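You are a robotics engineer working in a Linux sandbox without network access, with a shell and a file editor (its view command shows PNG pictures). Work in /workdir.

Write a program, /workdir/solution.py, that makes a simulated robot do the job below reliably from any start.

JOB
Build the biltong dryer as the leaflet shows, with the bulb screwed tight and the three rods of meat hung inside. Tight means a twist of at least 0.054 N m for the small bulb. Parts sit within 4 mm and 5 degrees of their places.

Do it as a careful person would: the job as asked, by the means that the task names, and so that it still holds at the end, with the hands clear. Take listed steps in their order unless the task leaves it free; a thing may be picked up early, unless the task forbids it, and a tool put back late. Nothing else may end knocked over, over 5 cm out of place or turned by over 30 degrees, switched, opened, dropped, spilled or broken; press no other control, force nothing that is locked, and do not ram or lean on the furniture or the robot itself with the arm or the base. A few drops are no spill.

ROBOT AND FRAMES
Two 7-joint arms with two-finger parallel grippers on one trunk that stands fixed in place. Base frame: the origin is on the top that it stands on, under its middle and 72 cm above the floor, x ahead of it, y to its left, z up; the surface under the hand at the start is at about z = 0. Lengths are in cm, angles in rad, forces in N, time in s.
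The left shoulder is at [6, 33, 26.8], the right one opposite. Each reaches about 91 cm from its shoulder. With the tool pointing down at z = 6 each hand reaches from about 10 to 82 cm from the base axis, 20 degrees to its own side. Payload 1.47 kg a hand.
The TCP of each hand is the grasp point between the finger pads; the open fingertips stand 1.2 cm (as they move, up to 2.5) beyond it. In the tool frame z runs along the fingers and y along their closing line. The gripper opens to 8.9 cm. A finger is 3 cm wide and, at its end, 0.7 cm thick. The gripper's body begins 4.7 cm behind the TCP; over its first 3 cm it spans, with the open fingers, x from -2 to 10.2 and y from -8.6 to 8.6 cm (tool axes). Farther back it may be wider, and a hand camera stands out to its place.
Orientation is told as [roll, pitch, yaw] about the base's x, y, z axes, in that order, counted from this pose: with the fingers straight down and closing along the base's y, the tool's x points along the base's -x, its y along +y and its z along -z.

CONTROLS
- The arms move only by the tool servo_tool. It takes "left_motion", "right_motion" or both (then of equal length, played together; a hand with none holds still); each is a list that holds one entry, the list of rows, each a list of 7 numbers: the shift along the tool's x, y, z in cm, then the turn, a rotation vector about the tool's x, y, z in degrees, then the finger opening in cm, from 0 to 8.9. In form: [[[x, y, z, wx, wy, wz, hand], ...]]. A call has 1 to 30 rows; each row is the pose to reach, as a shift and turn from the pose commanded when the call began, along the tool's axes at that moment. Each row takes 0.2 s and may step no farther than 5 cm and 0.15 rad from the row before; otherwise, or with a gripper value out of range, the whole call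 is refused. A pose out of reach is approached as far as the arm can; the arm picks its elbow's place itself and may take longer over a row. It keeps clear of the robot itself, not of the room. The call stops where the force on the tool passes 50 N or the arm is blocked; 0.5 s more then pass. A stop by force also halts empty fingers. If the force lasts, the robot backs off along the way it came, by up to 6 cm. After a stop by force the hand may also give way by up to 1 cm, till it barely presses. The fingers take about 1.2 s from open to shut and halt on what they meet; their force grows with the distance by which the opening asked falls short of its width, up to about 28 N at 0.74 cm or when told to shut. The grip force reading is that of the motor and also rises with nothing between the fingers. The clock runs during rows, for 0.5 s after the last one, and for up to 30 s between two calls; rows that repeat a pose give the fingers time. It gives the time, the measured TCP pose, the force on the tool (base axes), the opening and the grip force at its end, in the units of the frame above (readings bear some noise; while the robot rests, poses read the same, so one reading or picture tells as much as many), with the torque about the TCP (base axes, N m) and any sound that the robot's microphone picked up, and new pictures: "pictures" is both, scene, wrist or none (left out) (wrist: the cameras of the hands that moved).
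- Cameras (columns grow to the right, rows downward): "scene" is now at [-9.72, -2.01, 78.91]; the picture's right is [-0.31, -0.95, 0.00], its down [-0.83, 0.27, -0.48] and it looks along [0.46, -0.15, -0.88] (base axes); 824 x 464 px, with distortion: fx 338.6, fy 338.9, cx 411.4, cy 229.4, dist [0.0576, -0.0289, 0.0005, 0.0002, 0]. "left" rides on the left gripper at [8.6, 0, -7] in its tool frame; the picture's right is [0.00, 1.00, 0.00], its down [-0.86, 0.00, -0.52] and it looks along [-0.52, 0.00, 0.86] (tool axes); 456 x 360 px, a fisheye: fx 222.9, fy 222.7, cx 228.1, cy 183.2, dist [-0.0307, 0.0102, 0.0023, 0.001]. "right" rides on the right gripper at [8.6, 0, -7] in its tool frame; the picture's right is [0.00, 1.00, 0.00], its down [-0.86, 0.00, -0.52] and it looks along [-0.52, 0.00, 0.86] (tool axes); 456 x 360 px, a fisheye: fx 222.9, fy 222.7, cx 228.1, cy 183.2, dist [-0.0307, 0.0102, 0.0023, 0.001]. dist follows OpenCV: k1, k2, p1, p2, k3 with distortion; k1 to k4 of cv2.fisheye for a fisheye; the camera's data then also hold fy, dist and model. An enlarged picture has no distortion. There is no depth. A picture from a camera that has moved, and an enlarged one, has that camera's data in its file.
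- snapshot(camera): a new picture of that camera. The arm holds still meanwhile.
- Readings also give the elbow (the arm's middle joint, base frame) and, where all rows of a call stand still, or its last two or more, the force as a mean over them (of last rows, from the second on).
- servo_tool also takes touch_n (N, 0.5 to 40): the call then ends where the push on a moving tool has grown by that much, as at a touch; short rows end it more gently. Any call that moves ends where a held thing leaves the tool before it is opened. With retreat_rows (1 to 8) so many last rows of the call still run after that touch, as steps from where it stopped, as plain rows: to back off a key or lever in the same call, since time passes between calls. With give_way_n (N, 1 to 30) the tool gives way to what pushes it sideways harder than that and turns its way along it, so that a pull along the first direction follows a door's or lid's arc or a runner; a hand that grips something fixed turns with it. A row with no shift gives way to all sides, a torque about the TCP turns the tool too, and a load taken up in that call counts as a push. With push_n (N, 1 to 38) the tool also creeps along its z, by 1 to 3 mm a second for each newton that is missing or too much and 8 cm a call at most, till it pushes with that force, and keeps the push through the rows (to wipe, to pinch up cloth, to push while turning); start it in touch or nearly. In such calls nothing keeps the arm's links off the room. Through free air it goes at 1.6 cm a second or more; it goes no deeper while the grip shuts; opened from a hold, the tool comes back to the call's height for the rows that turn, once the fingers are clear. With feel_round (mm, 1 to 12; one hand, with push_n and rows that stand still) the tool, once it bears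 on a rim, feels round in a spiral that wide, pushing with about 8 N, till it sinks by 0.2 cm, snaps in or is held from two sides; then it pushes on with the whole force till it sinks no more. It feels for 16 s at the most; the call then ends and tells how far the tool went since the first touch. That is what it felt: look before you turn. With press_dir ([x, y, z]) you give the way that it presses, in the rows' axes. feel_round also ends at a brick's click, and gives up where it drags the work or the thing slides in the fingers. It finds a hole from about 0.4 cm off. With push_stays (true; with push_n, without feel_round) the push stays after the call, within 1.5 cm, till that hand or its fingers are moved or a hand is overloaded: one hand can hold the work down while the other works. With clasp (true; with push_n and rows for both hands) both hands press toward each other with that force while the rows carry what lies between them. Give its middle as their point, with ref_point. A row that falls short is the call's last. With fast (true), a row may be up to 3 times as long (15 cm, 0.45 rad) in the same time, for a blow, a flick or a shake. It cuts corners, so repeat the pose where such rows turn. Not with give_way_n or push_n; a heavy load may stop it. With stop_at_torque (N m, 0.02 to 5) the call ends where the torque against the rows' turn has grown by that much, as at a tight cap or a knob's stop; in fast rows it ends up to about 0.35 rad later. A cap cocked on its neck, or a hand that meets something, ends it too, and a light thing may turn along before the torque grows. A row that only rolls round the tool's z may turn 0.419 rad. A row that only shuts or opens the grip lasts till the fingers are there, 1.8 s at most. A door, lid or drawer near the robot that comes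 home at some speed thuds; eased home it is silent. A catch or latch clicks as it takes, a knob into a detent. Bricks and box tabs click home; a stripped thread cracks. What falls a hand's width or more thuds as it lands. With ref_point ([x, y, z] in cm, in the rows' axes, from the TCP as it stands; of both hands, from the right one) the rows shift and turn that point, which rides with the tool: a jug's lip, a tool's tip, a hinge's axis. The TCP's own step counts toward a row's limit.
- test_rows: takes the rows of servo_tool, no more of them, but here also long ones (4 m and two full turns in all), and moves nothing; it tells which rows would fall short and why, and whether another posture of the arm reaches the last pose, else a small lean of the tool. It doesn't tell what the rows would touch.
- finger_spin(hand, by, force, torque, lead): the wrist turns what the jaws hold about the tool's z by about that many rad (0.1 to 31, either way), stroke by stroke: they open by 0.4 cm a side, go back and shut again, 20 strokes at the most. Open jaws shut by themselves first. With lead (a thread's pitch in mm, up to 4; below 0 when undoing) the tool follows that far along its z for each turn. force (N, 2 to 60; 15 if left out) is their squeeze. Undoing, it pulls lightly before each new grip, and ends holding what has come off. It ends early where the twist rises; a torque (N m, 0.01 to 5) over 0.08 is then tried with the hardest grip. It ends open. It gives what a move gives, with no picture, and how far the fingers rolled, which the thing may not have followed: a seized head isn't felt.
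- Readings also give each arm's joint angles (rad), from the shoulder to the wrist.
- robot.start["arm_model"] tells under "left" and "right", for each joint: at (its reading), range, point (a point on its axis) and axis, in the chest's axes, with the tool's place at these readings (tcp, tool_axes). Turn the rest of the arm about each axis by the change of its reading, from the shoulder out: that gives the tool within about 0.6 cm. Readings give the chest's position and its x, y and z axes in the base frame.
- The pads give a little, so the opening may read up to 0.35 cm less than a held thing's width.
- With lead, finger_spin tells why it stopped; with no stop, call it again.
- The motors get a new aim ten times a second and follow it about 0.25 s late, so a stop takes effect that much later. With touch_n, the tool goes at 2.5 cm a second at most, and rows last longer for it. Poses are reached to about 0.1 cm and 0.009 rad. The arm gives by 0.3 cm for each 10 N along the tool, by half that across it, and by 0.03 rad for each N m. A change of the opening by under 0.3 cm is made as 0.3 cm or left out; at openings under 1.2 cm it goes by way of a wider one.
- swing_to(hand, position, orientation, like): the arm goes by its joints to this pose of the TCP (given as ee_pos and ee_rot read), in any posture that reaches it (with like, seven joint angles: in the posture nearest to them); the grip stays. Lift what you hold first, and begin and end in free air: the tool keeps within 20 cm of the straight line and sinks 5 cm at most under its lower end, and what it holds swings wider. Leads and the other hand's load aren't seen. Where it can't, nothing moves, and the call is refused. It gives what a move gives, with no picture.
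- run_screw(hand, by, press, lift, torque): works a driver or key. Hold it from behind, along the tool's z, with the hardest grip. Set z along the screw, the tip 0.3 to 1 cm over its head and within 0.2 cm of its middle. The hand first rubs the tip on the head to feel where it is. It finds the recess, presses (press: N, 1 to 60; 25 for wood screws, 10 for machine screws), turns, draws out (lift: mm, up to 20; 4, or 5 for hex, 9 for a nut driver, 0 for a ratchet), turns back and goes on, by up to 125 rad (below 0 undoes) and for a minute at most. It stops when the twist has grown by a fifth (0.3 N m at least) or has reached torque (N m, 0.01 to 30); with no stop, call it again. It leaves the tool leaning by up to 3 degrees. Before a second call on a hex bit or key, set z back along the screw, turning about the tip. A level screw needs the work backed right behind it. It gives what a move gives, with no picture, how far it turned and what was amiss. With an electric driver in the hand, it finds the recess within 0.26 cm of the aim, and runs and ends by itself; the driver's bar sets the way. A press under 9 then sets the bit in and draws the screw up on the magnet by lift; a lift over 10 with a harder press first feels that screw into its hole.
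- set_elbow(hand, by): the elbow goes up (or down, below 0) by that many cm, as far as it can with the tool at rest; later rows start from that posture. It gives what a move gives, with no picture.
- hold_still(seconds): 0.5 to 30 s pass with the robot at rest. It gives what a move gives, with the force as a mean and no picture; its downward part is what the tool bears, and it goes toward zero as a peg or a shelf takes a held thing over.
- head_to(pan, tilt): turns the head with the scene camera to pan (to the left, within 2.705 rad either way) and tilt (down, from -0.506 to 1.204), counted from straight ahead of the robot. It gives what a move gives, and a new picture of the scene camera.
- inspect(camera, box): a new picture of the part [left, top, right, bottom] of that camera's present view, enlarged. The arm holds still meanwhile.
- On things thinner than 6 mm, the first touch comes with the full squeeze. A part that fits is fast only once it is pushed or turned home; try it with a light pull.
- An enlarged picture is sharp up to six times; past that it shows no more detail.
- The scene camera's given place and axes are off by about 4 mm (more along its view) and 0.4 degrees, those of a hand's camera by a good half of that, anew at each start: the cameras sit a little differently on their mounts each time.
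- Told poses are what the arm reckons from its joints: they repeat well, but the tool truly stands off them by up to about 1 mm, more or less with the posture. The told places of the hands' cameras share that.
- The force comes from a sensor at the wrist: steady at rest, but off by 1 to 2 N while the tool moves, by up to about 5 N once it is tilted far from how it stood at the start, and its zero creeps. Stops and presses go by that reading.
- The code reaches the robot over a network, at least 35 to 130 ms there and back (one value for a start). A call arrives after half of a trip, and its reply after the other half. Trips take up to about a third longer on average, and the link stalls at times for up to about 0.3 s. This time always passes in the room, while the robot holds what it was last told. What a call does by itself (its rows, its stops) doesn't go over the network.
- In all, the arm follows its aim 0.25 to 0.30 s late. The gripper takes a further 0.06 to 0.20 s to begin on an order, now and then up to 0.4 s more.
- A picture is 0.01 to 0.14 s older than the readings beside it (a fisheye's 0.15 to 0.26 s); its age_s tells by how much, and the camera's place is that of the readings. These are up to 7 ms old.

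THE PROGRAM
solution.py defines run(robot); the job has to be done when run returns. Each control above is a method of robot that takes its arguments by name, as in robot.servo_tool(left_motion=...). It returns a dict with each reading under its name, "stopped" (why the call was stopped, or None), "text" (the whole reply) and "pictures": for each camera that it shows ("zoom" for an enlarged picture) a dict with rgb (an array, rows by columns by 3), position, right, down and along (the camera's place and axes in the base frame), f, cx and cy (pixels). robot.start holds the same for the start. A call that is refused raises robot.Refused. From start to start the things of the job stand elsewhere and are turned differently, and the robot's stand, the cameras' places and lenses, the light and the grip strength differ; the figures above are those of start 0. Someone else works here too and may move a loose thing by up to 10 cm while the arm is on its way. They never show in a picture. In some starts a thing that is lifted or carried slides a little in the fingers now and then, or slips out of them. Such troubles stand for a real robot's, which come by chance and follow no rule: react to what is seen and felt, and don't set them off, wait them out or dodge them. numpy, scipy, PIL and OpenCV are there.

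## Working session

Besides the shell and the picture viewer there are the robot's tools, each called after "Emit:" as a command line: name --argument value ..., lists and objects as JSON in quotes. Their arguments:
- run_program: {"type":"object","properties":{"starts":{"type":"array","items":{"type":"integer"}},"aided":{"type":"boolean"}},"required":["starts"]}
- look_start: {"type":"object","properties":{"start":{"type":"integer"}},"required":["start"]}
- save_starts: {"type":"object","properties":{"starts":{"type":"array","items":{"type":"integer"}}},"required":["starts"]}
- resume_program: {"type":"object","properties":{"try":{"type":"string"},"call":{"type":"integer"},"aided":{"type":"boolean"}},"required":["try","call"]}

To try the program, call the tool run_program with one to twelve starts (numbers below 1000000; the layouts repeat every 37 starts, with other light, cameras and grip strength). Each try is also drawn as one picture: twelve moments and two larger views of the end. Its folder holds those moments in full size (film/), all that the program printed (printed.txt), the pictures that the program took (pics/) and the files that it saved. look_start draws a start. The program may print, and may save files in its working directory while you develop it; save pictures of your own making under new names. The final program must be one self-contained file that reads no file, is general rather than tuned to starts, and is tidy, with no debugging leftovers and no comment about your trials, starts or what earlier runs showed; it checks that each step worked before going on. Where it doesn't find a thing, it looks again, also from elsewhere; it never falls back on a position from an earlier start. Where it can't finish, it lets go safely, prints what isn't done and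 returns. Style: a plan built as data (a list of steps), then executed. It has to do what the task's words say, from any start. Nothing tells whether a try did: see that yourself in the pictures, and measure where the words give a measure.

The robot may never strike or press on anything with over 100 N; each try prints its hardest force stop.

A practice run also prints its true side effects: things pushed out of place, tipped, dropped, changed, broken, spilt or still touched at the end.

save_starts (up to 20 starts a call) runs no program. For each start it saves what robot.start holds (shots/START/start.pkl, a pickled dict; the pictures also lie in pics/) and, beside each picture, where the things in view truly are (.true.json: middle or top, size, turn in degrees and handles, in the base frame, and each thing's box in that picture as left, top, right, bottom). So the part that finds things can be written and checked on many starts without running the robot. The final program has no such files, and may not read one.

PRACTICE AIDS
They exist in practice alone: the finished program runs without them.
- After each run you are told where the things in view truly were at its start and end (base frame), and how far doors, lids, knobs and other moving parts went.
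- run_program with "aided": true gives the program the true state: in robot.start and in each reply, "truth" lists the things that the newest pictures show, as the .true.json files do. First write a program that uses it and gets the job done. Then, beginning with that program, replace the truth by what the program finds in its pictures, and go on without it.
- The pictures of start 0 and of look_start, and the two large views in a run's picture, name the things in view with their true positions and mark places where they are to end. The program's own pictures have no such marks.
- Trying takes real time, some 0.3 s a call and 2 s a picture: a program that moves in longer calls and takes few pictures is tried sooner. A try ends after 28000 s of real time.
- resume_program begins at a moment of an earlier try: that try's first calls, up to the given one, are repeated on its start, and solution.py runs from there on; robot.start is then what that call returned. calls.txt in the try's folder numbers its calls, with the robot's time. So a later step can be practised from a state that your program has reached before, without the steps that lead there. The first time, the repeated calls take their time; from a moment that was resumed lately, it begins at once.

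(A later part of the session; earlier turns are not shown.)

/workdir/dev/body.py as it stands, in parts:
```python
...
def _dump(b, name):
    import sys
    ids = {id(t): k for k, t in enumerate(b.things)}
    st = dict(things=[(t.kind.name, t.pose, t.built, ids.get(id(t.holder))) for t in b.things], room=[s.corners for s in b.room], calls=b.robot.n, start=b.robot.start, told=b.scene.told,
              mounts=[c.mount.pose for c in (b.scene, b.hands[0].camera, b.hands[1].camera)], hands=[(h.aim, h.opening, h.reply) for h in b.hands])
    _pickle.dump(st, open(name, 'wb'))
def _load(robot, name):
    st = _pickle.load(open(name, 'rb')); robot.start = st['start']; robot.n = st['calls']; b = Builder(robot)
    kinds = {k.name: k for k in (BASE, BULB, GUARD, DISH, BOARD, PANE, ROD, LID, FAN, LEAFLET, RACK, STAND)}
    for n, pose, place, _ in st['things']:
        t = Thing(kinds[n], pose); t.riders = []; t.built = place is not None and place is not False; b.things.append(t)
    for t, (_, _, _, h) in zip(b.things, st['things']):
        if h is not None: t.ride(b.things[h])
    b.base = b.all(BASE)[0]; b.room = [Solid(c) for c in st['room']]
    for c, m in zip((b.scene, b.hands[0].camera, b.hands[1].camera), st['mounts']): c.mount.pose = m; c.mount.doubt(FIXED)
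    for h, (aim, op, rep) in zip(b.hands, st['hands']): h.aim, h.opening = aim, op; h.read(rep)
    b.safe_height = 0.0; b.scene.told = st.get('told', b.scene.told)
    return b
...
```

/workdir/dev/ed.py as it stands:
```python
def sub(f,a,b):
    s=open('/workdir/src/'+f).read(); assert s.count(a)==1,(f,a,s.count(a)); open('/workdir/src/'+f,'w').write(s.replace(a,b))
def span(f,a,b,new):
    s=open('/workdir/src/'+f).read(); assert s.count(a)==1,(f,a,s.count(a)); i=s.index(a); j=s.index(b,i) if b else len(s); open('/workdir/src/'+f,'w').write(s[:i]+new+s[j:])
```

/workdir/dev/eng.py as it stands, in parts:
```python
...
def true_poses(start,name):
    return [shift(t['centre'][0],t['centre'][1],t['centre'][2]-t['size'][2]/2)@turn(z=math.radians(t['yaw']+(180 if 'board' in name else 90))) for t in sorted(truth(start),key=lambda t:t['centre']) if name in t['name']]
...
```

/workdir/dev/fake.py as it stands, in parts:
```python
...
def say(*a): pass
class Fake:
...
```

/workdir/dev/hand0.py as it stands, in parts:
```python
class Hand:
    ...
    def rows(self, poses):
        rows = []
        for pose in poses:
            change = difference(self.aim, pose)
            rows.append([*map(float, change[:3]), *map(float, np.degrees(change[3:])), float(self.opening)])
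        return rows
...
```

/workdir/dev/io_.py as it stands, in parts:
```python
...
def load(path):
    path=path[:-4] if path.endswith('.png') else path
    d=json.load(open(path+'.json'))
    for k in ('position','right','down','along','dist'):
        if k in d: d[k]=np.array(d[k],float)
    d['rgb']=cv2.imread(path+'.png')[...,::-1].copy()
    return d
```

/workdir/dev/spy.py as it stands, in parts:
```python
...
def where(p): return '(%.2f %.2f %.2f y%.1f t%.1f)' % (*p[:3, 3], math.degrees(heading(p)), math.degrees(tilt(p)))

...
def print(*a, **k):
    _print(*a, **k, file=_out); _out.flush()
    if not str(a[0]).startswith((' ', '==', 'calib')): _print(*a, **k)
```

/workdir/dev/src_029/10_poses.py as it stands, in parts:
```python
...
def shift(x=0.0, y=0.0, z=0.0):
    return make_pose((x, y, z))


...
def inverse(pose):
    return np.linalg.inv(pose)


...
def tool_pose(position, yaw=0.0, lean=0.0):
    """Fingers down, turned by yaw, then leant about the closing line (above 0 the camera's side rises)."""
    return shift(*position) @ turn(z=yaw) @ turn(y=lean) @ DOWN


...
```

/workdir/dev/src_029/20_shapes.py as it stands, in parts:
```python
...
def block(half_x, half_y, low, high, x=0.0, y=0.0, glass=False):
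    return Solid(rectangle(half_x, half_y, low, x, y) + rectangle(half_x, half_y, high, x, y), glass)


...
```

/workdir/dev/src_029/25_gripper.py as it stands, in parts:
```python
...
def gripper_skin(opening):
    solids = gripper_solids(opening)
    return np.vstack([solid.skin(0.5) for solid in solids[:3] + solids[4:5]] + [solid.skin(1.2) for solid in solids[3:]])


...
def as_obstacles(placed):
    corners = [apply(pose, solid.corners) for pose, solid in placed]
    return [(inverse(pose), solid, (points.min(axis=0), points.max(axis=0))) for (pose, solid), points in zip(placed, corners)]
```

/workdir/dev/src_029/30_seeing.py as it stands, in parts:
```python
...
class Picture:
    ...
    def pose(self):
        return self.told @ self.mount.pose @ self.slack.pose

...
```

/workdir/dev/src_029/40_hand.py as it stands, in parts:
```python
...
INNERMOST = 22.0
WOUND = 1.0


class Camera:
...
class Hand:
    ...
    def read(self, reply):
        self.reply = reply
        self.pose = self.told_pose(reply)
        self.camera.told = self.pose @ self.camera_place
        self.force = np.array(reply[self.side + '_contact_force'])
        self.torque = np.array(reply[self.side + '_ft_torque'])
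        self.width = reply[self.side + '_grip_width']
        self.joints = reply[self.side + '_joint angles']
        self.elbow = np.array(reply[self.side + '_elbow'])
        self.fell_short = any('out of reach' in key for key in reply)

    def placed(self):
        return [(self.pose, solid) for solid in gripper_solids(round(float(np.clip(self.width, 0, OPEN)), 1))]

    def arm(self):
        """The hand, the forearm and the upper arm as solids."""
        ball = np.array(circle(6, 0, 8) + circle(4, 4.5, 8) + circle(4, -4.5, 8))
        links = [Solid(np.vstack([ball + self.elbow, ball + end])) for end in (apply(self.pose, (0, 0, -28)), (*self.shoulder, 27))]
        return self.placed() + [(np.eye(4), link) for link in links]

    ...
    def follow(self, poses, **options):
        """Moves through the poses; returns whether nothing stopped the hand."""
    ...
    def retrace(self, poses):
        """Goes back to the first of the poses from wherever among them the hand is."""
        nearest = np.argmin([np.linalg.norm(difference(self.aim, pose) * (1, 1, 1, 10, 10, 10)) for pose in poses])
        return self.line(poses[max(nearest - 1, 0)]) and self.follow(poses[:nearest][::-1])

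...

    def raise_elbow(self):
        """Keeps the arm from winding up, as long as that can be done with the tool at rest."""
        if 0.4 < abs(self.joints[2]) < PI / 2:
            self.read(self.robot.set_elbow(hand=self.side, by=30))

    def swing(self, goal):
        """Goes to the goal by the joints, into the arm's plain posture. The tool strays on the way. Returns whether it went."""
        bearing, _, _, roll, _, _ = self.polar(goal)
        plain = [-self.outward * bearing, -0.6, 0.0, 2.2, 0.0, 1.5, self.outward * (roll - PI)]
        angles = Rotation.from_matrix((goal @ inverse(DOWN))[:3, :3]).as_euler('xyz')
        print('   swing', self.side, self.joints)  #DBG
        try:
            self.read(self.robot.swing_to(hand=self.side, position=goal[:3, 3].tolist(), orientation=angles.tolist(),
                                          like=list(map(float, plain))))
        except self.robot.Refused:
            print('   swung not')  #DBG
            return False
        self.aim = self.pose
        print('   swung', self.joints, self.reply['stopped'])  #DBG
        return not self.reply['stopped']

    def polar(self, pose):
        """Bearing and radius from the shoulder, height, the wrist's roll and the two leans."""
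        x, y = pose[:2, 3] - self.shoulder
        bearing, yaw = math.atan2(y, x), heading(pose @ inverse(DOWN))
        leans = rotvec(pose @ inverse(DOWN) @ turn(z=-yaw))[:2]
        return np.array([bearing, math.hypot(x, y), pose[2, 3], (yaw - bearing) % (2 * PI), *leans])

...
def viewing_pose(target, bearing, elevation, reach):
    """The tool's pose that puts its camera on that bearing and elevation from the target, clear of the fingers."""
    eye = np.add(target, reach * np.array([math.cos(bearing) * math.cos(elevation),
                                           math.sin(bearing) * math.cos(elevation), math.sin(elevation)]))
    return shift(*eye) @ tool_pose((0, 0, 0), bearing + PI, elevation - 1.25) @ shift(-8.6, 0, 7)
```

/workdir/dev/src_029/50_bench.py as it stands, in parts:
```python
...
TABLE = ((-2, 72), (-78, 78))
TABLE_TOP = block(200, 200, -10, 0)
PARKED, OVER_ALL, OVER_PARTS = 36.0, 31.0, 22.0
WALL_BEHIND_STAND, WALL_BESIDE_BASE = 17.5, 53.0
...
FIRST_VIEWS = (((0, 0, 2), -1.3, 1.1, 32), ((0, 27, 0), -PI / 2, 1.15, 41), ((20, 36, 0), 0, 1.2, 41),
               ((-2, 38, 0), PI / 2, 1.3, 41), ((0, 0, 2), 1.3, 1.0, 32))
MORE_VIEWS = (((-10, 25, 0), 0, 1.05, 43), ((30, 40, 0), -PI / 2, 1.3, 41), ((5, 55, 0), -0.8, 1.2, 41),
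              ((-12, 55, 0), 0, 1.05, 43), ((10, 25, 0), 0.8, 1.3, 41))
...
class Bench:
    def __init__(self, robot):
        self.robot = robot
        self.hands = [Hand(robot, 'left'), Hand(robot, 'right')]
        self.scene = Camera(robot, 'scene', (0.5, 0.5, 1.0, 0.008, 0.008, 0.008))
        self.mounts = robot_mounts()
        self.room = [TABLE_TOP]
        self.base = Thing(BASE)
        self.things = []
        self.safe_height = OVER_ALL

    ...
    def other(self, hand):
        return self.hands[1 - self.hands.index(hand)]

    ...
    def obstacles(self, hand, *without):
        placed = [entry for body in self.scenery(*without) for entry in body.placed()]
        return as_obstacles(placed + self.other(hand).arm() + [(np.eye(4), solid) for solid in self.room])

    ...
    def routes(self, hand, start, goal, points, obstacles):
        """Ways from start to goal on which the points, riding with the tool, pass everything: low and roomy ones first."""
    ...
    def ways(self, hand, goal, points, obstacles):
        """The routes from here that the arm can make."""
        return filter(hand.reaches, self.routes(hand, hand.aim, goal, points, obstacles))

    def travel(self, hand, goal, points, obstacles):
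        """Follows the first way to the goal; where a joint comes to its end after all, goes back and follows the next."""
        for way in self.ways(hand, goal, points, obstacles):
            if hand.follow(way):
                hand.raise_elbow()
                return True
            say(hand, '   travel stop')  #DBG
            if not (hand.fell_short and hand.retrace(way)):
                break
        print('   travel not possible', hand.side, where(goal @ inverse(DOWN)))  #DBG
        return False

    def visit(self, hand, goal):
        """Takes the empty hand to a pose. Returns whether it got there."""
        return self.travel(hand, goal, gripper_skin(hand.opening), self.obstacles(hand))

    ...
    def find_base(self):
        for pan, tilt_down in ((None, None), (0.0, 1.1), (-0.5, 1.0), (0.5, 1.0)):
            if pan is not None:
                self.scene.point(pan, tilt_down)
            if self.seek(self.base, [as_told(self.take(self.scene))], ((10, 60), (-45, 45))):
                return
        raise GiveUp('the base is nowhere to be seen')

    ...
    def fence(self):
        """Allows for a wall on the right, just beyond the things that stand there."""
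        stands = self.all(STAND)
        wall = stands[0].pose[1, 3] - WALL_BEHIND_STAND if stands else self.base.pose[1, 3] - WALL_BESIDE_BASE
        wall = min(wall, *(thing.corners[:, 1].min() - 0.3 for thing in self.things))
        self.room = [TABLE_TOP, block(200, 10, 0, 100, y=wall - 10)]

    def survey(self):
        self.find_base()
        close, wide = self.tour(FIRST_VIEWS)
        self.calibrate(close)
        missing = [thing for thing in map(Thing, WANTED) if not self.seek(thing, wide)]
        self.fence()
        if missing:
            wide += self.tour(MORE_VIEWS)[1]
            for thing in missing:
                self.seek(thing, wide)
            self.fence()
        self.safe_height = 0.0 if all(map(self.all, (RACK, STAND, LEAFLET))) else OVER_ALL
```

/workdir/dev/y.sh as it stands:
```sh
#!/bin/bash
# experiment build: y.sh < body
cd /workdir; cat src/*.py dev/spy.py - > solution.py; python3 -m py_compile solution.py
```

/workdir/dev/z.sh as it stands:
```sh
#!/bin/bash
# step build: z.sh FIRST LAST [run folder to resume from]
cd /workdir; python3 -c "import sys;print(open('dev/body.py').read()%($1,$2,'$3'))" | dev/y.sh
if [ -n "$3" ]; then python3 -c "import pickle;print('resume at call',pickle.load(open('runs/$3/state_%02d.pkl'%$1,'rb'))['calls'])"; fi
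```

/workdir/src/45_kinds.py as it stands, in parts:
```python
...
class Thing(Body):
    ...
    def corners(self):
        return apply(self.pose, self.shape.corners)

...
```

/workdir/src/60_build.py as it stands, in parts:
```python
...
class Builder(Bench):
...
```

```bash
cd /workdir && grep -H -B3 "SLIP" runs/0*/log.txt | grep -E "SLIP|gripped|travel stop|stop " | cut -c1-220; ls -d runs/0*_start* | wc -l; for r in 022 024 028 029; do echo $r $(grep -l "== step 12" runs/${r}_*/log.txt | wc -l); done
```

```text
runs/021_start4/log.txt-   gripped 307.1 [26.78, 34.97, 4.34] F [-0.5, 0.4, 1.3] T [0.07, 0.13, -0.01] w 0.32  
runs/021_start4/log.txt-   stop 309.4 [29.06, 33.48, 19.29] F [0.1, -0.3, -0.5] T [0.01, 0.01, 0.0] w 0.0 e held thing left the tool; the commanded pose is now the measured one 
runs/021_start4/log.txt:SLIP dish (27.00 35.25 15.54 y50.3 t0.7) 0.087, -0.593, -0.515, 2.126, 0.035, 1.698, 1.143]
runs/021_start6/log.txt-   gripped 312.0 [24.41, 23.93, 4.32] F [0.1, 0.3, 2.2] T [0.17, -0.06, 0.04] w 0.32  
runs/021_start6/log.txt-   stop 316.7 [29.52, 9.33, 16.1] F [0.1, -0.2, -0.1] T [0.02, 0.02, 0.01] w 0.0 e held thing left the tool; the commanded pose is now the measured one 
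runs/021_start6/log.txt:SLIP dish (26.82 9.42 12.65 y88.2 t0.1)  [-0.108, -0.592, -0.646, 2.068, -0.049, 1.768, 0.981]
runs/022_start16/log.txt-   gripped 276.7 [26.91, 27.4, 4.05] F [-0.9, 0.6, 2.6] T [-0.22, 0.05, 0.0] w 0.33  
runs/022_start16/log.txt-   stop 278.2 [27.37, 26.85, 9.94] F [-0.4, 0.4, 0.1] T [-0.06, -0.05, 0.01] w 0.0 e held thing left the tool; the commanded pose is now the measured one 
runs/022_start16/log.txt:SLIP dish (27.10 24.16 6.50 y-6.1 t0.3) 278.2
runs/022_start19/log.txt-   gripped 476.6 [43.85, 23.93, 13.61] F [0.2, 0.2, -0.7] T [0.03, 0.07, 0.01] w 0.76  
runs/022_start19/log.txt-   stop 478.2 [43.85, 23.9, 28.15] F [0.1, -0.1, -0.8] T [0.03, 0.03, 0.01] w 0.0 e held thing left the tool; the commanded pose is now the measured one 
runs/022_start19/log.txt:SLIP pane (43.99 23.92 15.07 y-0.9 t0.6) 478.2
runs/022_start24/log.txt-   gripped 407.3 [32.67, 6.13, 5.8] F [0.3, -0.2, 0.2] T [0.04, 0.0, 0.01] w 0.31  
runs/022_start24/log.txt-   stop 410.2 [32.65, 6.83, 7.06] F [-0.1, -0.2, 0.3] T [0.01, -0.01, 0.0] w 0.0 e held thing left the tool; the commanded pose is now the measured one 
runs/022_start24/log.txt:SLIP dish (32.50 4.16 3.59 y177.0 t0.4) 410.2
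runs/022_start25/log.txt-   gripped 673.7 [17.56, 24.73, 3.67] F [0.3, 0.1, 0.0] T [-0.02, 0.04, 0.04] w 5.52  
runs/022_start25/log.txt-   stop 675.4 [17.49, 24.78, 17.53] F [0.3, 0.2, -0.3] T [-0.02, 0.07, 0.05] w 1.55 e held thing left the tool; the commanded pose is now the measured one 
runs/022_start25/log.txt:SLIP fan (17.52 24.75 13.93 y0.3 t0.6) 675.4
runs/024_start13/log.txt-   travel stop 273.3 [29.63, 25.68, 8.14] F [-0.5, 0.1, 0.1] T [0.03, -0.07, -0.01] w 0.0 the held thing left the tool; the comman  
runs/024_start13/log.txt:SLIP dish (25.24 25.74 4.68 y-0.5 t0.3) 273.3
runs/024_start19/log.txt-   travel stop 240.2 [33.32, 13.16, 16.74] F [0.0, 0.0, 0.0] T [-0.02, 0.02, 0.0] w 1.68 the held thing left the tool; the comman  
runs/024_start19/log.txt:SLIP guard (33.35 13.15 10.56 y-0.3 t0.2) 240.2
runs/024_start19/log.txt-   travel stop 353.6 [24.26, -2.86, 15.94] F [0.3, 0.2, 0.4] T [-0.02, 0.05, 0.0] w 0.0 the held thing left the tool; the comman  
runs/024_start19/log.txt:SLIP dish (21.90 -1.44 12.09 y-135.8 t10.4) 353.6
runs/024_start24/log.txt-   travel stop 739.0 [25.15, -48.18, 17.98] F [-0.5, 0.0, -0.2] T [-0.01, -0.08, 0.02] w 0.99 the held thing left the tool; the comman  
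runs/024_start24/log.txt:SLIP lid (25.34 -48.10 14.03 y-5.9 t3.0) 739.0
90
022 8
024 11
028 12
029 12
```

```bash
cd /workdir && cat dev/fake.py dev/t20.py dev/st.py dev/ed.py dev/eng.py dev/sum.py
```

```text
exec(open('/workdir/dev/st.py').read())
def say(*a): pass
class Fake:
    Refused=RuntimeError
    def test_rows(s,**k): return {'text':'every row is in reach'}
def builder(run,k):
    st=pickle.load(open(f'/workdir/runs/{run}/state_{k:02d}.pkl','rb')); r=Fake(); r.start=st['start']; b=Builder(r)
    b.things=state(run,k); b.base=b.all(BASE)[0]; b.room=[Solid(c) for c in st['room']]
    for c, m in zip((b.scene, b.hands[0].camera, b.hands[1].camera), st['mounts']): c.mount.pose = m; c.mount.doubt(FIXED)
    for h,(aim,op,rep) in zip(b.hands,st['hands']): h.aim,h.opening=aim,op; h.read(rep)
    b.safe_height=0.0
    def park(h):
        x,y=b.base.pose[:2,3]+(0,35*h.outward); ahead=6+math.sqrt(max(28**2-(y-h.shoulder[1])**2,18**2))
        h.aim=h.pose=tool_pose((ahead,y,36),math.atan2(-35*h.outward,x-ahead),-0.35); h.elbow=np.array([0,40*h.outward,55.])
    b.park=park
    return b
exec(open('/workdir/dev/fake.py').read())
import time
for run in sys.argv[1:]:
  for k in range(13):
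    try: b=builder(run,k)
    except FileNotFoundError: break
    step=PLAN[k]; th=next(t for t in b.all(step.kind) if not t.built); t=time.time()
    m=b.choose(step,th); h=m.hand
    c=next(b.ways(h,m.hover,gripper_skin(m.hold.opening),b.obstacles(h)))
    g=next(b.routes(h,m.taking,b.above(m,step.entry+1.2),m.bulk(),b.obstacles(h,th)))
    print(run,k,th.kind.name,h.side,'%.1fs'%(time.time()-t),'coming',len(c),'top %.0f'%max(p[2,3] for p in c),'going',len(g),'bottom max %.1f'%max((p@inverse(m.grip))[2,3] for p in g), 'maxstep %.1f %.2f'%(max(distance(p,q) for p,q in zip(g,g[1:])),max(np.linalg.norm(difference(p,q)[3:]) for p,q in zip(g,g[1:]))))
exec(open('/workdir/dev/eng.py').read())
KINDS={k.name: k for k in (BASE, BULB, GUARD, DISH, BOARD, PANE, ROD, LID, FAN, LEAFLET, RACK, STAND)}
def state(run,k):
    st=pickle.load(open(f'/workdir/runs/{run}/state_{k:02d}.pkl','rb')); things=[]
    for n,pose,place,_ in st['things']:
        t=Thing(KINDS[n],pose); t.riders=[]; t.built=place is not None and place is not False; things.append(t)
    for t,(_,_,_,h) in zip(things,st['things']):
        if h is not None: t.ride(things[h])
    return things
def shot(run,k): return pickle.load(open(f'/workdir/runs/{run}/shot_{k:03d}.pkl','rb'))
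def sub(f,a,b):
    s=open('/workdir/src/'+f).read(); assert s.count(a)==1,(f,a,s.count(a)); open('/workdir/src/'+f,'w').write(s.replace(a,b))
def span(f,a,b,new):
    s=open('/workdir/src/'+f).read(); assert s.count(a)==1,(f,a,s.count(a)); i=s.index(a); j=s.index(b,i) if b else len(s); open('/workdir/src/'+f,'w').write(s[:i]+new+s[j:])
import sys,glob,json
sys.path.insert(0,'/workdir/dev')
from io_ import load
for f in sorted(glob.glob('/workdir/src/*.py')): exec(compile(open(f).read(),f,'exec'))
np.set_printoptions(precision=3,suppress=True,linewidth=160)
def overlay(bodies,pic,sc=2,scenery=()):
    im=cv2.resize(pic.rgb.astype(np.uint8)[...,::-1],None,fx=sc,fy=sc,interpolation=cv2.INTER_CUBIC)
    for t in traces(bodies,[pic],scenery):
        o,s,_=t.match(0.)
        for p,sp,oo,ss,n in zip(t.pixels,t.span,o,s,t.noise):
            col=(0,255,0) if abs(oo)<1.6*n and ss>.35 else (0,0,255)
            a,b=[tuple(int(v) for v in (((p+k*sp)+.5)*sc-.5)*16) for k in(-.25,.25)]
            cv2.line(im,a,b,col,1,cv2.LINE_AA,4)
    return im
def outline(im,pic,placed,sc,col=(0,255,255)):
    for pose,s in placed:
        P=apply(pose,s.facets.reshape(-1,3))
        if (apply(inverse(pic.pose),P)[:,2]<.5).any(): continue
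        px=((pic.project(P)+.5)*sc-.5)
        cv2.polylines(im,[cv2.convexHull(np.clip(px,-5000,5000).astype(np.int32))],True,col,1,cv2.LINE_AA)
    return im
def sheet(ims,cols,out='/workdir/pics/a.png'):
    h=max(i.shape[0] for i in ims);w=max(i.shape[1] for i in ims);rows=(len(ims)+cols-1)//cols
    M=np.zeros((rows*h,cols*w,3),np.uint8)
    for k,i in enumerate(ims): M[k//cols*h:k//cols*h+i.shape[0],k%cols*w:k%cols*w+i.shape[1]]=i
    cv2.imwrite(out,M)
import pickle
def shots(run):
    out=[]
    for f in sorted(glob.glob(f'/workdir/runs/{run}/shot_*.pkl')): out.append(pickle.load(open(f,'rb')))
    return out
def screens_of(s): return [(a,Solid(b)) for a,b in s['screens']] if 'screens' in s else [(p,so) for p,w in s['hands'].values() for so in gripper_solids(round(float(np.clip(w,0,OPEN)),1))]
def pic_of(s,mount=None,slack=None): return Picture(s['data'],mount or Estimate(s['mount']),slack,screens_of(s))
def rectify(p,frame,z,hx,hy,res=20,grid=2):
    xs=np.arange(hx,-hx,-1/res);ys=np.arange(hy,-hy,-1/res)
    G=np.stack(np.broadcast_arrays(xs[:,None],ys[None,:],z),-1)
    px=p.project(apply(frame,G)).astype(np.float32)
    im=cv2.remap(p.rgb.astype(np.uint8)[...,::-1].copy(),px,None,cv2.INTER_CUBIC)
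    for x in np.arange(-int(hx/grid)*grid,hx,grid):
        r=int((hx-x)*res);cv2.line(im,(0,r),(8,r),(0,255,255),1);cv2.putText(im,'%g'%x,(9,r+4),0,.35,(0,255,255))
        for y in np.arange(-int(hy/grid)*grid,hy,grid): cv2.circle(im,(int((hy-y)*res),r),1,(0,255,255),-1)
    for y in np.arange(-int(hy/grid)*grid,hy,grid):
        c=int((hy-y)*res);cv2.putText(im,'%g'%y,(c-8,10),0,.35,(0,255,255))
    return im
def truth(start):
    T={}
    for c in('scene','left','right'):
        for t in json.load(open(f'/workdir/shots/{start%37}/pics/000_{c}.true.json'))['things']: T[t['name'],tuple(t['centre'])]=t
    return list(T.values())
def true_poses(start,name):
    return [shift(t['centre'][0],t['centre'][1],t['centre'][2]-t['size'][2]/2)@turn(z=math.radians(t['yaw']+(180 if 'board' in name else 90))) for t in sorted(truth(start),key=lambda t:t['centre']) if name in t['name']]
def where(p): return '(%.2f %.2f %.2f y%.1f t%.1f)' % (*p[:3, 3], math.degrees(heading(p)), math.degrees(tilt(p)))
"""summary of the logs of a batch: sum.py 024"""
import glob,re,sys,numpy as np
for d in sorted(glob.glob(f'/workdir/runs/{sys.argv[1]}_start*')):
    L=open(d+'/log.txt').read(); parts=L.split('== step ')
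    out=[]
    for p in parts[1:]:
        k=int(p.split()[0]); notes=[]
        n=len(re.findall('lowered',p))
        if n!=1: notes.append(f'low×{n}')
        for key,tag in (('no reach','nr'),('option refused','or'),('travel stop','TS'),('travel not possible','TNP'),('SLIP','SLIP'),('   failed','FAIL'),('swing','sw')):
            c=p.count(key)
            if c: notes.append(f'{tag}{c}')
        ex=[max(map(float,m.split())) for m in re.findall(r'examine [a-z ]+?((?: \d\.\d\d)+) \(',p)]
        he=[float(x) for x in re.findall(r'held (\d\.\d\d)',p)]; ba=[float(x) for x in re.findall(r'   base (\d\.\d\d)',p)]; ne=[float(x) for x in re.findall(r'near (\d\.\d\d)',p)]
        for tag,v,lim in (('ex',ex,0.52),('held',he,0.5),('base',ba,0.6),('near',ne,0.45)):
            if v and min(v)<lim: notes.append(f'{tag}{min(v):.2f}')
        for m in re.findall(r'placed \[(.*?)\]',p):
            e=np.array(m.split(),float)
            if np.linalg.norm(e[:3])>0.27 or np.linalg.norm(e[3:5])>0.05: notes.append('err%.2f/%.2f'%(np.linalg.norm(e[:3]),np.linalg.norm(e[3:5])))
        if notes: out.append(f'{k}:'+','.join(notes))
    s=parts[0]
    print(d.split('_')[-1], f"survey nr{s.count('no reach')} tnp{s.count('not possible')} calls{re.search(r'calls (.*?) ',parts[1]).group(1) if len(parts)>1 else '-'} |", ' '.join(out))
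```

```bash
cd /workdir && python3 - <<'EOF'
exec(open('dev/ed.py').read())
sub('40_hand.py',"WOUND = 1.0\n","WOUND = 1.0\nELBOW_ROOM, ELBOW_DRIFT = 14.0, 0.7\n")
span('40_hand.py','    def raise_elbow(self):','    def swing(', '''    def raise_elbow(self, allowed=0.4):
        """Keeps the arm from winding up, as long as that can be done with the tool at rest."""
        if allowed < abs(self.joints[2]) < PI / 2:
            self.read(self.robot.set_elbow(hand=self.side, by=30))
            print('   elbow', self.side, self.elbow, self.joints[2], self.reply['stopped'])  #DBG

    def cruise(self, poses, wall):
        """Follows poses through free air. The elbow drifts sideways as the wrist rolls, so near the wall, which lies
        at that y, it is raised again every few rows."""
        while poses:
            count = int(np.clip((self.elbow[1] - wall - 4) / ELBOW_DRIFT, 5, 30))
            if not self.follow(poses[:count]):
                return False
            poses = poses[count:]
            if self.elbow[1] - wall < ELBOW_ROOM: print('   near wall %.1f' % (self.elbow[1] - wall), self.joints[2], count)  #DBG
            if self.elbow[1] - wall < ELBOW_ROOM:
                self.raise_elbow(0.1)
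        self.raise_elbow()
        return True

''')
sub('40_hand.py',"""        self.fell_short = any('out of reach' in key for key in reply)
""","""        self.fell_short = any('out of reach' in key for key in reply)
        self.blocked = 'blocked' in (reply.get('stopped') or '')
        if any('leant' in key for key in reply): print('LEANT', [key for key in reply if 'leant' in key], self.elbow, self.joints)  #DBG
""")
span('50_bench.py','    def travel(self','    def visit(','''    def travel(self, hand, goal, points, obstacles):
        """Follows the first way to the goal; where the arm gets stuck after all, goes back and follows the next."""
        for way in self.ways(hand, goal, points, obstacles):
            if hand.cruise(way, self.wall):
                return True
            say(hand, '   travel stop')  #DBG
            if not ((hand.fell_short or hand.blocked) and hand.retrace(way)):
                break
        print('   travel not possible', hand.side, where(goal @ inverse(DOWN)))  #DBG
        return False

''')
sub('50_bench.py',"        self.room = [TABLE_TOP]\n","        self.wall = TABLE[1][0]\n")
sub('50_bench.py',"""        return as_obstacles(placed + self.other(hand).arm() + [(np.eye(4), solid) for solid in self.room])""",
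"""        return as_obstacles(placed + self.other(hand).arm() + [(np.eye(4), TABLE_TOP), (shift(y=self.wall), WALL)])""")
sub('50_bench.py',"TABLE_TOP = block(200, 200, -10, 0)\n","TABLE_TOP, WALL = block(200, 200, -10, 0), block(200, 10, 0, 100, y=-10)\n")
sub('50_bench.py',"""        wall = min(wall, *(thing.corners[:, 1].min() - 0.3 for thing in self.things))
        self.room = [TABLE_TOP, block(200, 10, 0, 100, y=wall - 10)]
""","""        self.wall = min(wall, *(thing.corners[:, 1].min() - 0.3 for thing in self.things))
""")
sub('50_bench.py',"""        self.find_base()
""","""        self.find_base()
        self.fence()
""")
EOF
sed -i "s/room=\[s.corners for s in b.room\]/wall=b.wall/; s/b.room = \[Solid(c) for c in st\['room'\]\]/b.wall = st['wall'] if 'wall' in st else st['room'][1][:, 1].max()/" dev/body.py
sed -i "s/b.room=\[Solid(c) for c in st\['room'\]\]/b.wall=st['wall'] if 'wall' in st else st['room'][1][:, 1].max()/" dev/fake.py
cat > dev/t30.py <<'EOF'
exec(open('/workdir/dev/fake.py').read())
for s in range(37):
    r=Fake(); r.start=pickle.load(open(f'/workdir/shots/{s}/start.pkl','rb'))
    res=[]
    for fence in (0,1):
        b=Builder(r); b.base.pose=true_poses(s,'dryer base')[0]; b.things=[b.base]
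        if fence: b.fence()
        else: b.wall=-200
        h=b.hands[1]; o=b.hands[0]
        def parkpose(h):
            x,y=b.base.pose[:2,3]+(0,35*h.outward); ahead=6+math.sqrt(max(28**2-(y-h.shoulder[1])**2,18**2))
            return tool_pose((ahead,y,36),math.atan2(-35*h.outward,x-ahead),-0.35)
        o.aim=o.pose=parkpose(o); o.elbow=np.array([0,40,55.])
        out=[]
        goals=[parkpose(h)]+[viewing_pose(b.base.pose[:3,3]+np.multiply(off,(1,-1,1)),-be,el,re) for off,be,el,re in FIRST_VIEWS]+[parkpose(h)]+[viewing_pose(b.base.pose[:3,3]+np.multiply(off,(1,-1,1)),-be,el,re) for off,be,el,re in MORE_VIEWS]
        for g in goals:
            w=next(b.routes(h,h.aim,g,gripper_skin(OPEN),b.obstacles(h)),None)
            out.append(len(w) if w else 0)
            if w:
                h.aim=h.pose=g; h.joints=list(h.joints); h.joints[6]=h.outward*(h.polar(g)[3]-PI)
        res.append(out)
    print(s,'%.0f'%b.base.pose[1,3],res[1],'' if res[0]==res[1] else res[0])
EOF
python3 dev/t30.py
```

```text
0 -14 [43, 30, 15, 19, 19, 17, 15, 19, 19, 0, 0, 25] [43, 30, 15, 19, 19, 17, 15, 19, 19, 13, 13, 15]
1 -14 [43, 30, 15, 19, 19, 17, 15, 19, 19, 0, 0, 25] [43, 30, 15, 19, 19, 17, 15, 19, 19, 13, 13, 15]
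2 -8 [42, 29, 15, 19, 19, 17, 15, 18, 19, 0, 0, 25] [42, 29, 15, 19, 19, 17, 15, 18, 19, 13, 13, 15]
3 -14 [43, 30, 15, 19, 19, 17, 15, 19, 19, 0, 0, 25] [43, 30, 15, 19, 19, 17, 15, 19, 19, 13, 13, 15]
4 -14 [43, 30, 15, 19, 19, 17, 15, 19, 19, 0, 0, 25] [43, 30, 15, 19, 19, 17, 15, 19, 19, 13, 13, 15]
5 -8 [43, 30, 15, 19, 19, 17, 15, 19, 19, 0, 0, 25] [43, 30, 15, 19, 19, 17, 15, 19, 19, 13, 13, 15]
6 -18 [43, 30, 15, 19, 19, 18, 16, 19, 19, 0, 0, 25] [43, 30, 15, 19, 19, 18, 16, 19, 19, 13, 13, 15]
7 -14 [43, 29, 15, 19, 19, 17, 15, 18, 19, 0, 0, 25] [43, 29, 15, 19, 19, 17, 15, 18, 19, 13, 13, 15]
8 -14 [44, 30, 15, 19, 19, 17, 15, 19, 19, 0, 0, 25] [44, 30, 15, 19, 19, 17, 15, 19, 19, 13, 13, 15]
9 2 [42, 29, 14, 19, 19, 18, 16, 18, 19, 0, 0, 25] [42, 29, 14, 19, 19, 18, 16, 18, 19, 13, 13, 15]
10 -14 [43, 30, 15, 19, 19, 17, 15, 19, 19, 0, 0, 25] [43, 30, 15, 19, 19, 17, 15, 19, 19, 13, 13, 15]
11 -14 [43, 30, 15, 19, 19, 17, 15, 19, 19, 0, 0, 25] [43, 30, 15, 19, 19, 17, 15, 19, 19, 13, 13, 15]
12 -8 [42, 29, 15, 19, 19, 17, 15, 18, 19, 0, 0, 25] [42, 29, 15, 19, 19, 17, 15, 18, 19, 13, 13, 15]
13 -14 [43, 30, 15, 19, 19, 17, 15, 19, 19, 0, 0, 25] [43, 30, 15, 19, 19, 17, 15, 19, 19, 13, 13, 15]
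14 6 [42, 29, 14, 19, 19, 18, 16, 18, 19, 0, 0, 25] [42, 29, 14, 19, 19, 18, 16, 18, 19, 13, 13, 16]
15 -4 [42, 29, 15, 19, 19, 18, 16, 18, 19, 0, 0, 25] [42, 29, 15, 19, 19, 18, 16, 18, 19, 13, 13, 15]
16 -8 [43, 30, 15, 19, 19, 17, 15, 19, 19, 0, 0, 25] [43, 30, 15, 19, 19, 17, 15, 19, 19, 13, 13, 15]
17 2 [41, 28, 14, 19, 19, 19, 16, 17, 19, 0, 0, 25] [41, 28, 14, 19, 19, 19, 16, 17, 19, 14, 13, 15]
18 11 [42, 29, 14, 19, 19, 18, 16, 18, 19, 0, 0, 25] [42, 29, 14, 19, 19, 18, 16, 18, 19, 13, 13, 16]
19 -14 [44, 30, 15, 19, 19, 17, 15, 19, 19, 0, 0, 25] [44, 30, 15, 19, 19, 17, 15, 19, 19, 13, 13, 15]
20 -4 [42, 29, 15, 19, 19, 18, 16, 18, 19, 0, 0, 25] [42, 29, 15, 19, 19, 18, 16, 18, 19, 13, 13, 15]
21 -14 [43, 30, 15, 19, 19, 17, 15, 19, 19, 0, 0, 25] [43, 30, 15, 19, 19, 17, 15, 19, 19, 13, 13, 15]
22 -14 [44, 30, 15, 19, 19, 17, 15, 19, 19, 0, 0, 25] [44, 30, 15, 19, 19, 17, 15, 19, 19, 13, 13, 15]
23 -4 [42, 29, 15, 19, 19, 18, 16, 18, 19, 0, 0, 25] [42, 29, 15, 19, 19, 18, 16, 18, 19, 13, 13, 15]
24 -4 [42, 29, 15, 19, 19, 18, 16, 18, 19, 0, 0, 25] [42, 29, 15, 19, 19, 18, 16, 18, 19, 13, 13, 15]
25 -4 [42, 29, 15, 19, 19, 18, 16, 18, 19, 0, 0, 25] [42, 29, 15, 19, 19, 18, 16, 18, 19, 13, 13, 15]
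26 -8 [42, 29, 15, 19, 19, 17, 15, 18, 19, 0, 0, 25] [42, 29, 15, 19, 19, 17, 15, 18, 19, 13, 13, 15]
27 -4 [42, 29, 15, 19, 19, 18, 16, 18, 19, 0, 0, 25] [42, 29, 15, 19, 19, 18, 16, 18, 19, 13, 13, 15]
28 -14 [43, 30, 15, 19, 19, 17, 15, 19, 19, 0, 0, 25] [43, 30, 15, 19, 19, 17, 15, 19, 19, 13, 13, 15]
29 -14 [43, 30, 15, 19, 19, 17, 15, 19, 19, 0, 0, 25] [43, 30, 15, 19, 19, 17, 15, 19, 19, 13, 13, 15]
30 -4 [42, 29, 15, 19, 19, 18, 16, 18, 19, 0, 0, 25] [42, 29, 15, 19, 19, 18, 16, 18, 19, 13, 13, 15]
31 -14 [43, 30, 15, 19, 19, 17, 15, 19, 19, 0, 0, 25] [43, 30, 15, 19, 19, 17, 15, 19, 19, 13, 13, 15]
32 -14 [43, 30, 15, 19, 19, 17, 15, 19, 19, 0, 0, 25] [43, 30, 15, 19, 19, 17, 15, 19, 19, 13, 13, 15]
33 -8 [42, 29, 15, 19, 19, 17, 15, 18, 19, 0, 0, 25] [42, 29, 15, 19, 19, 17, 15, 18, 19, 13, 13, 15]
34 -8 [43, 30, 15, 19, 19, 17, 15, 19, 19, 0, 0, 25] [43, 30, 15, 19, 19, 17, 15, 19, 19, 13, 13, 15]
35 -18 [43, 30, 15, 19, 19, 18, 16, 19, 19, 0, 0, 25] [43, 30, 15, 19, 19, 18, 16, 19, 19, 13, 13, 15]
36 6 [42, 29, 14, 19, 19, 18, 16, 18, 19, 0, 0, 25] [42, 29, 14, 19, 19, 18, 16, 18, 19, 13, 13, 16]
```

```bash
cd /workdir && dev/z.sh 0 13 && cp -r src dev/src_031
```

```text
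(no output)
```

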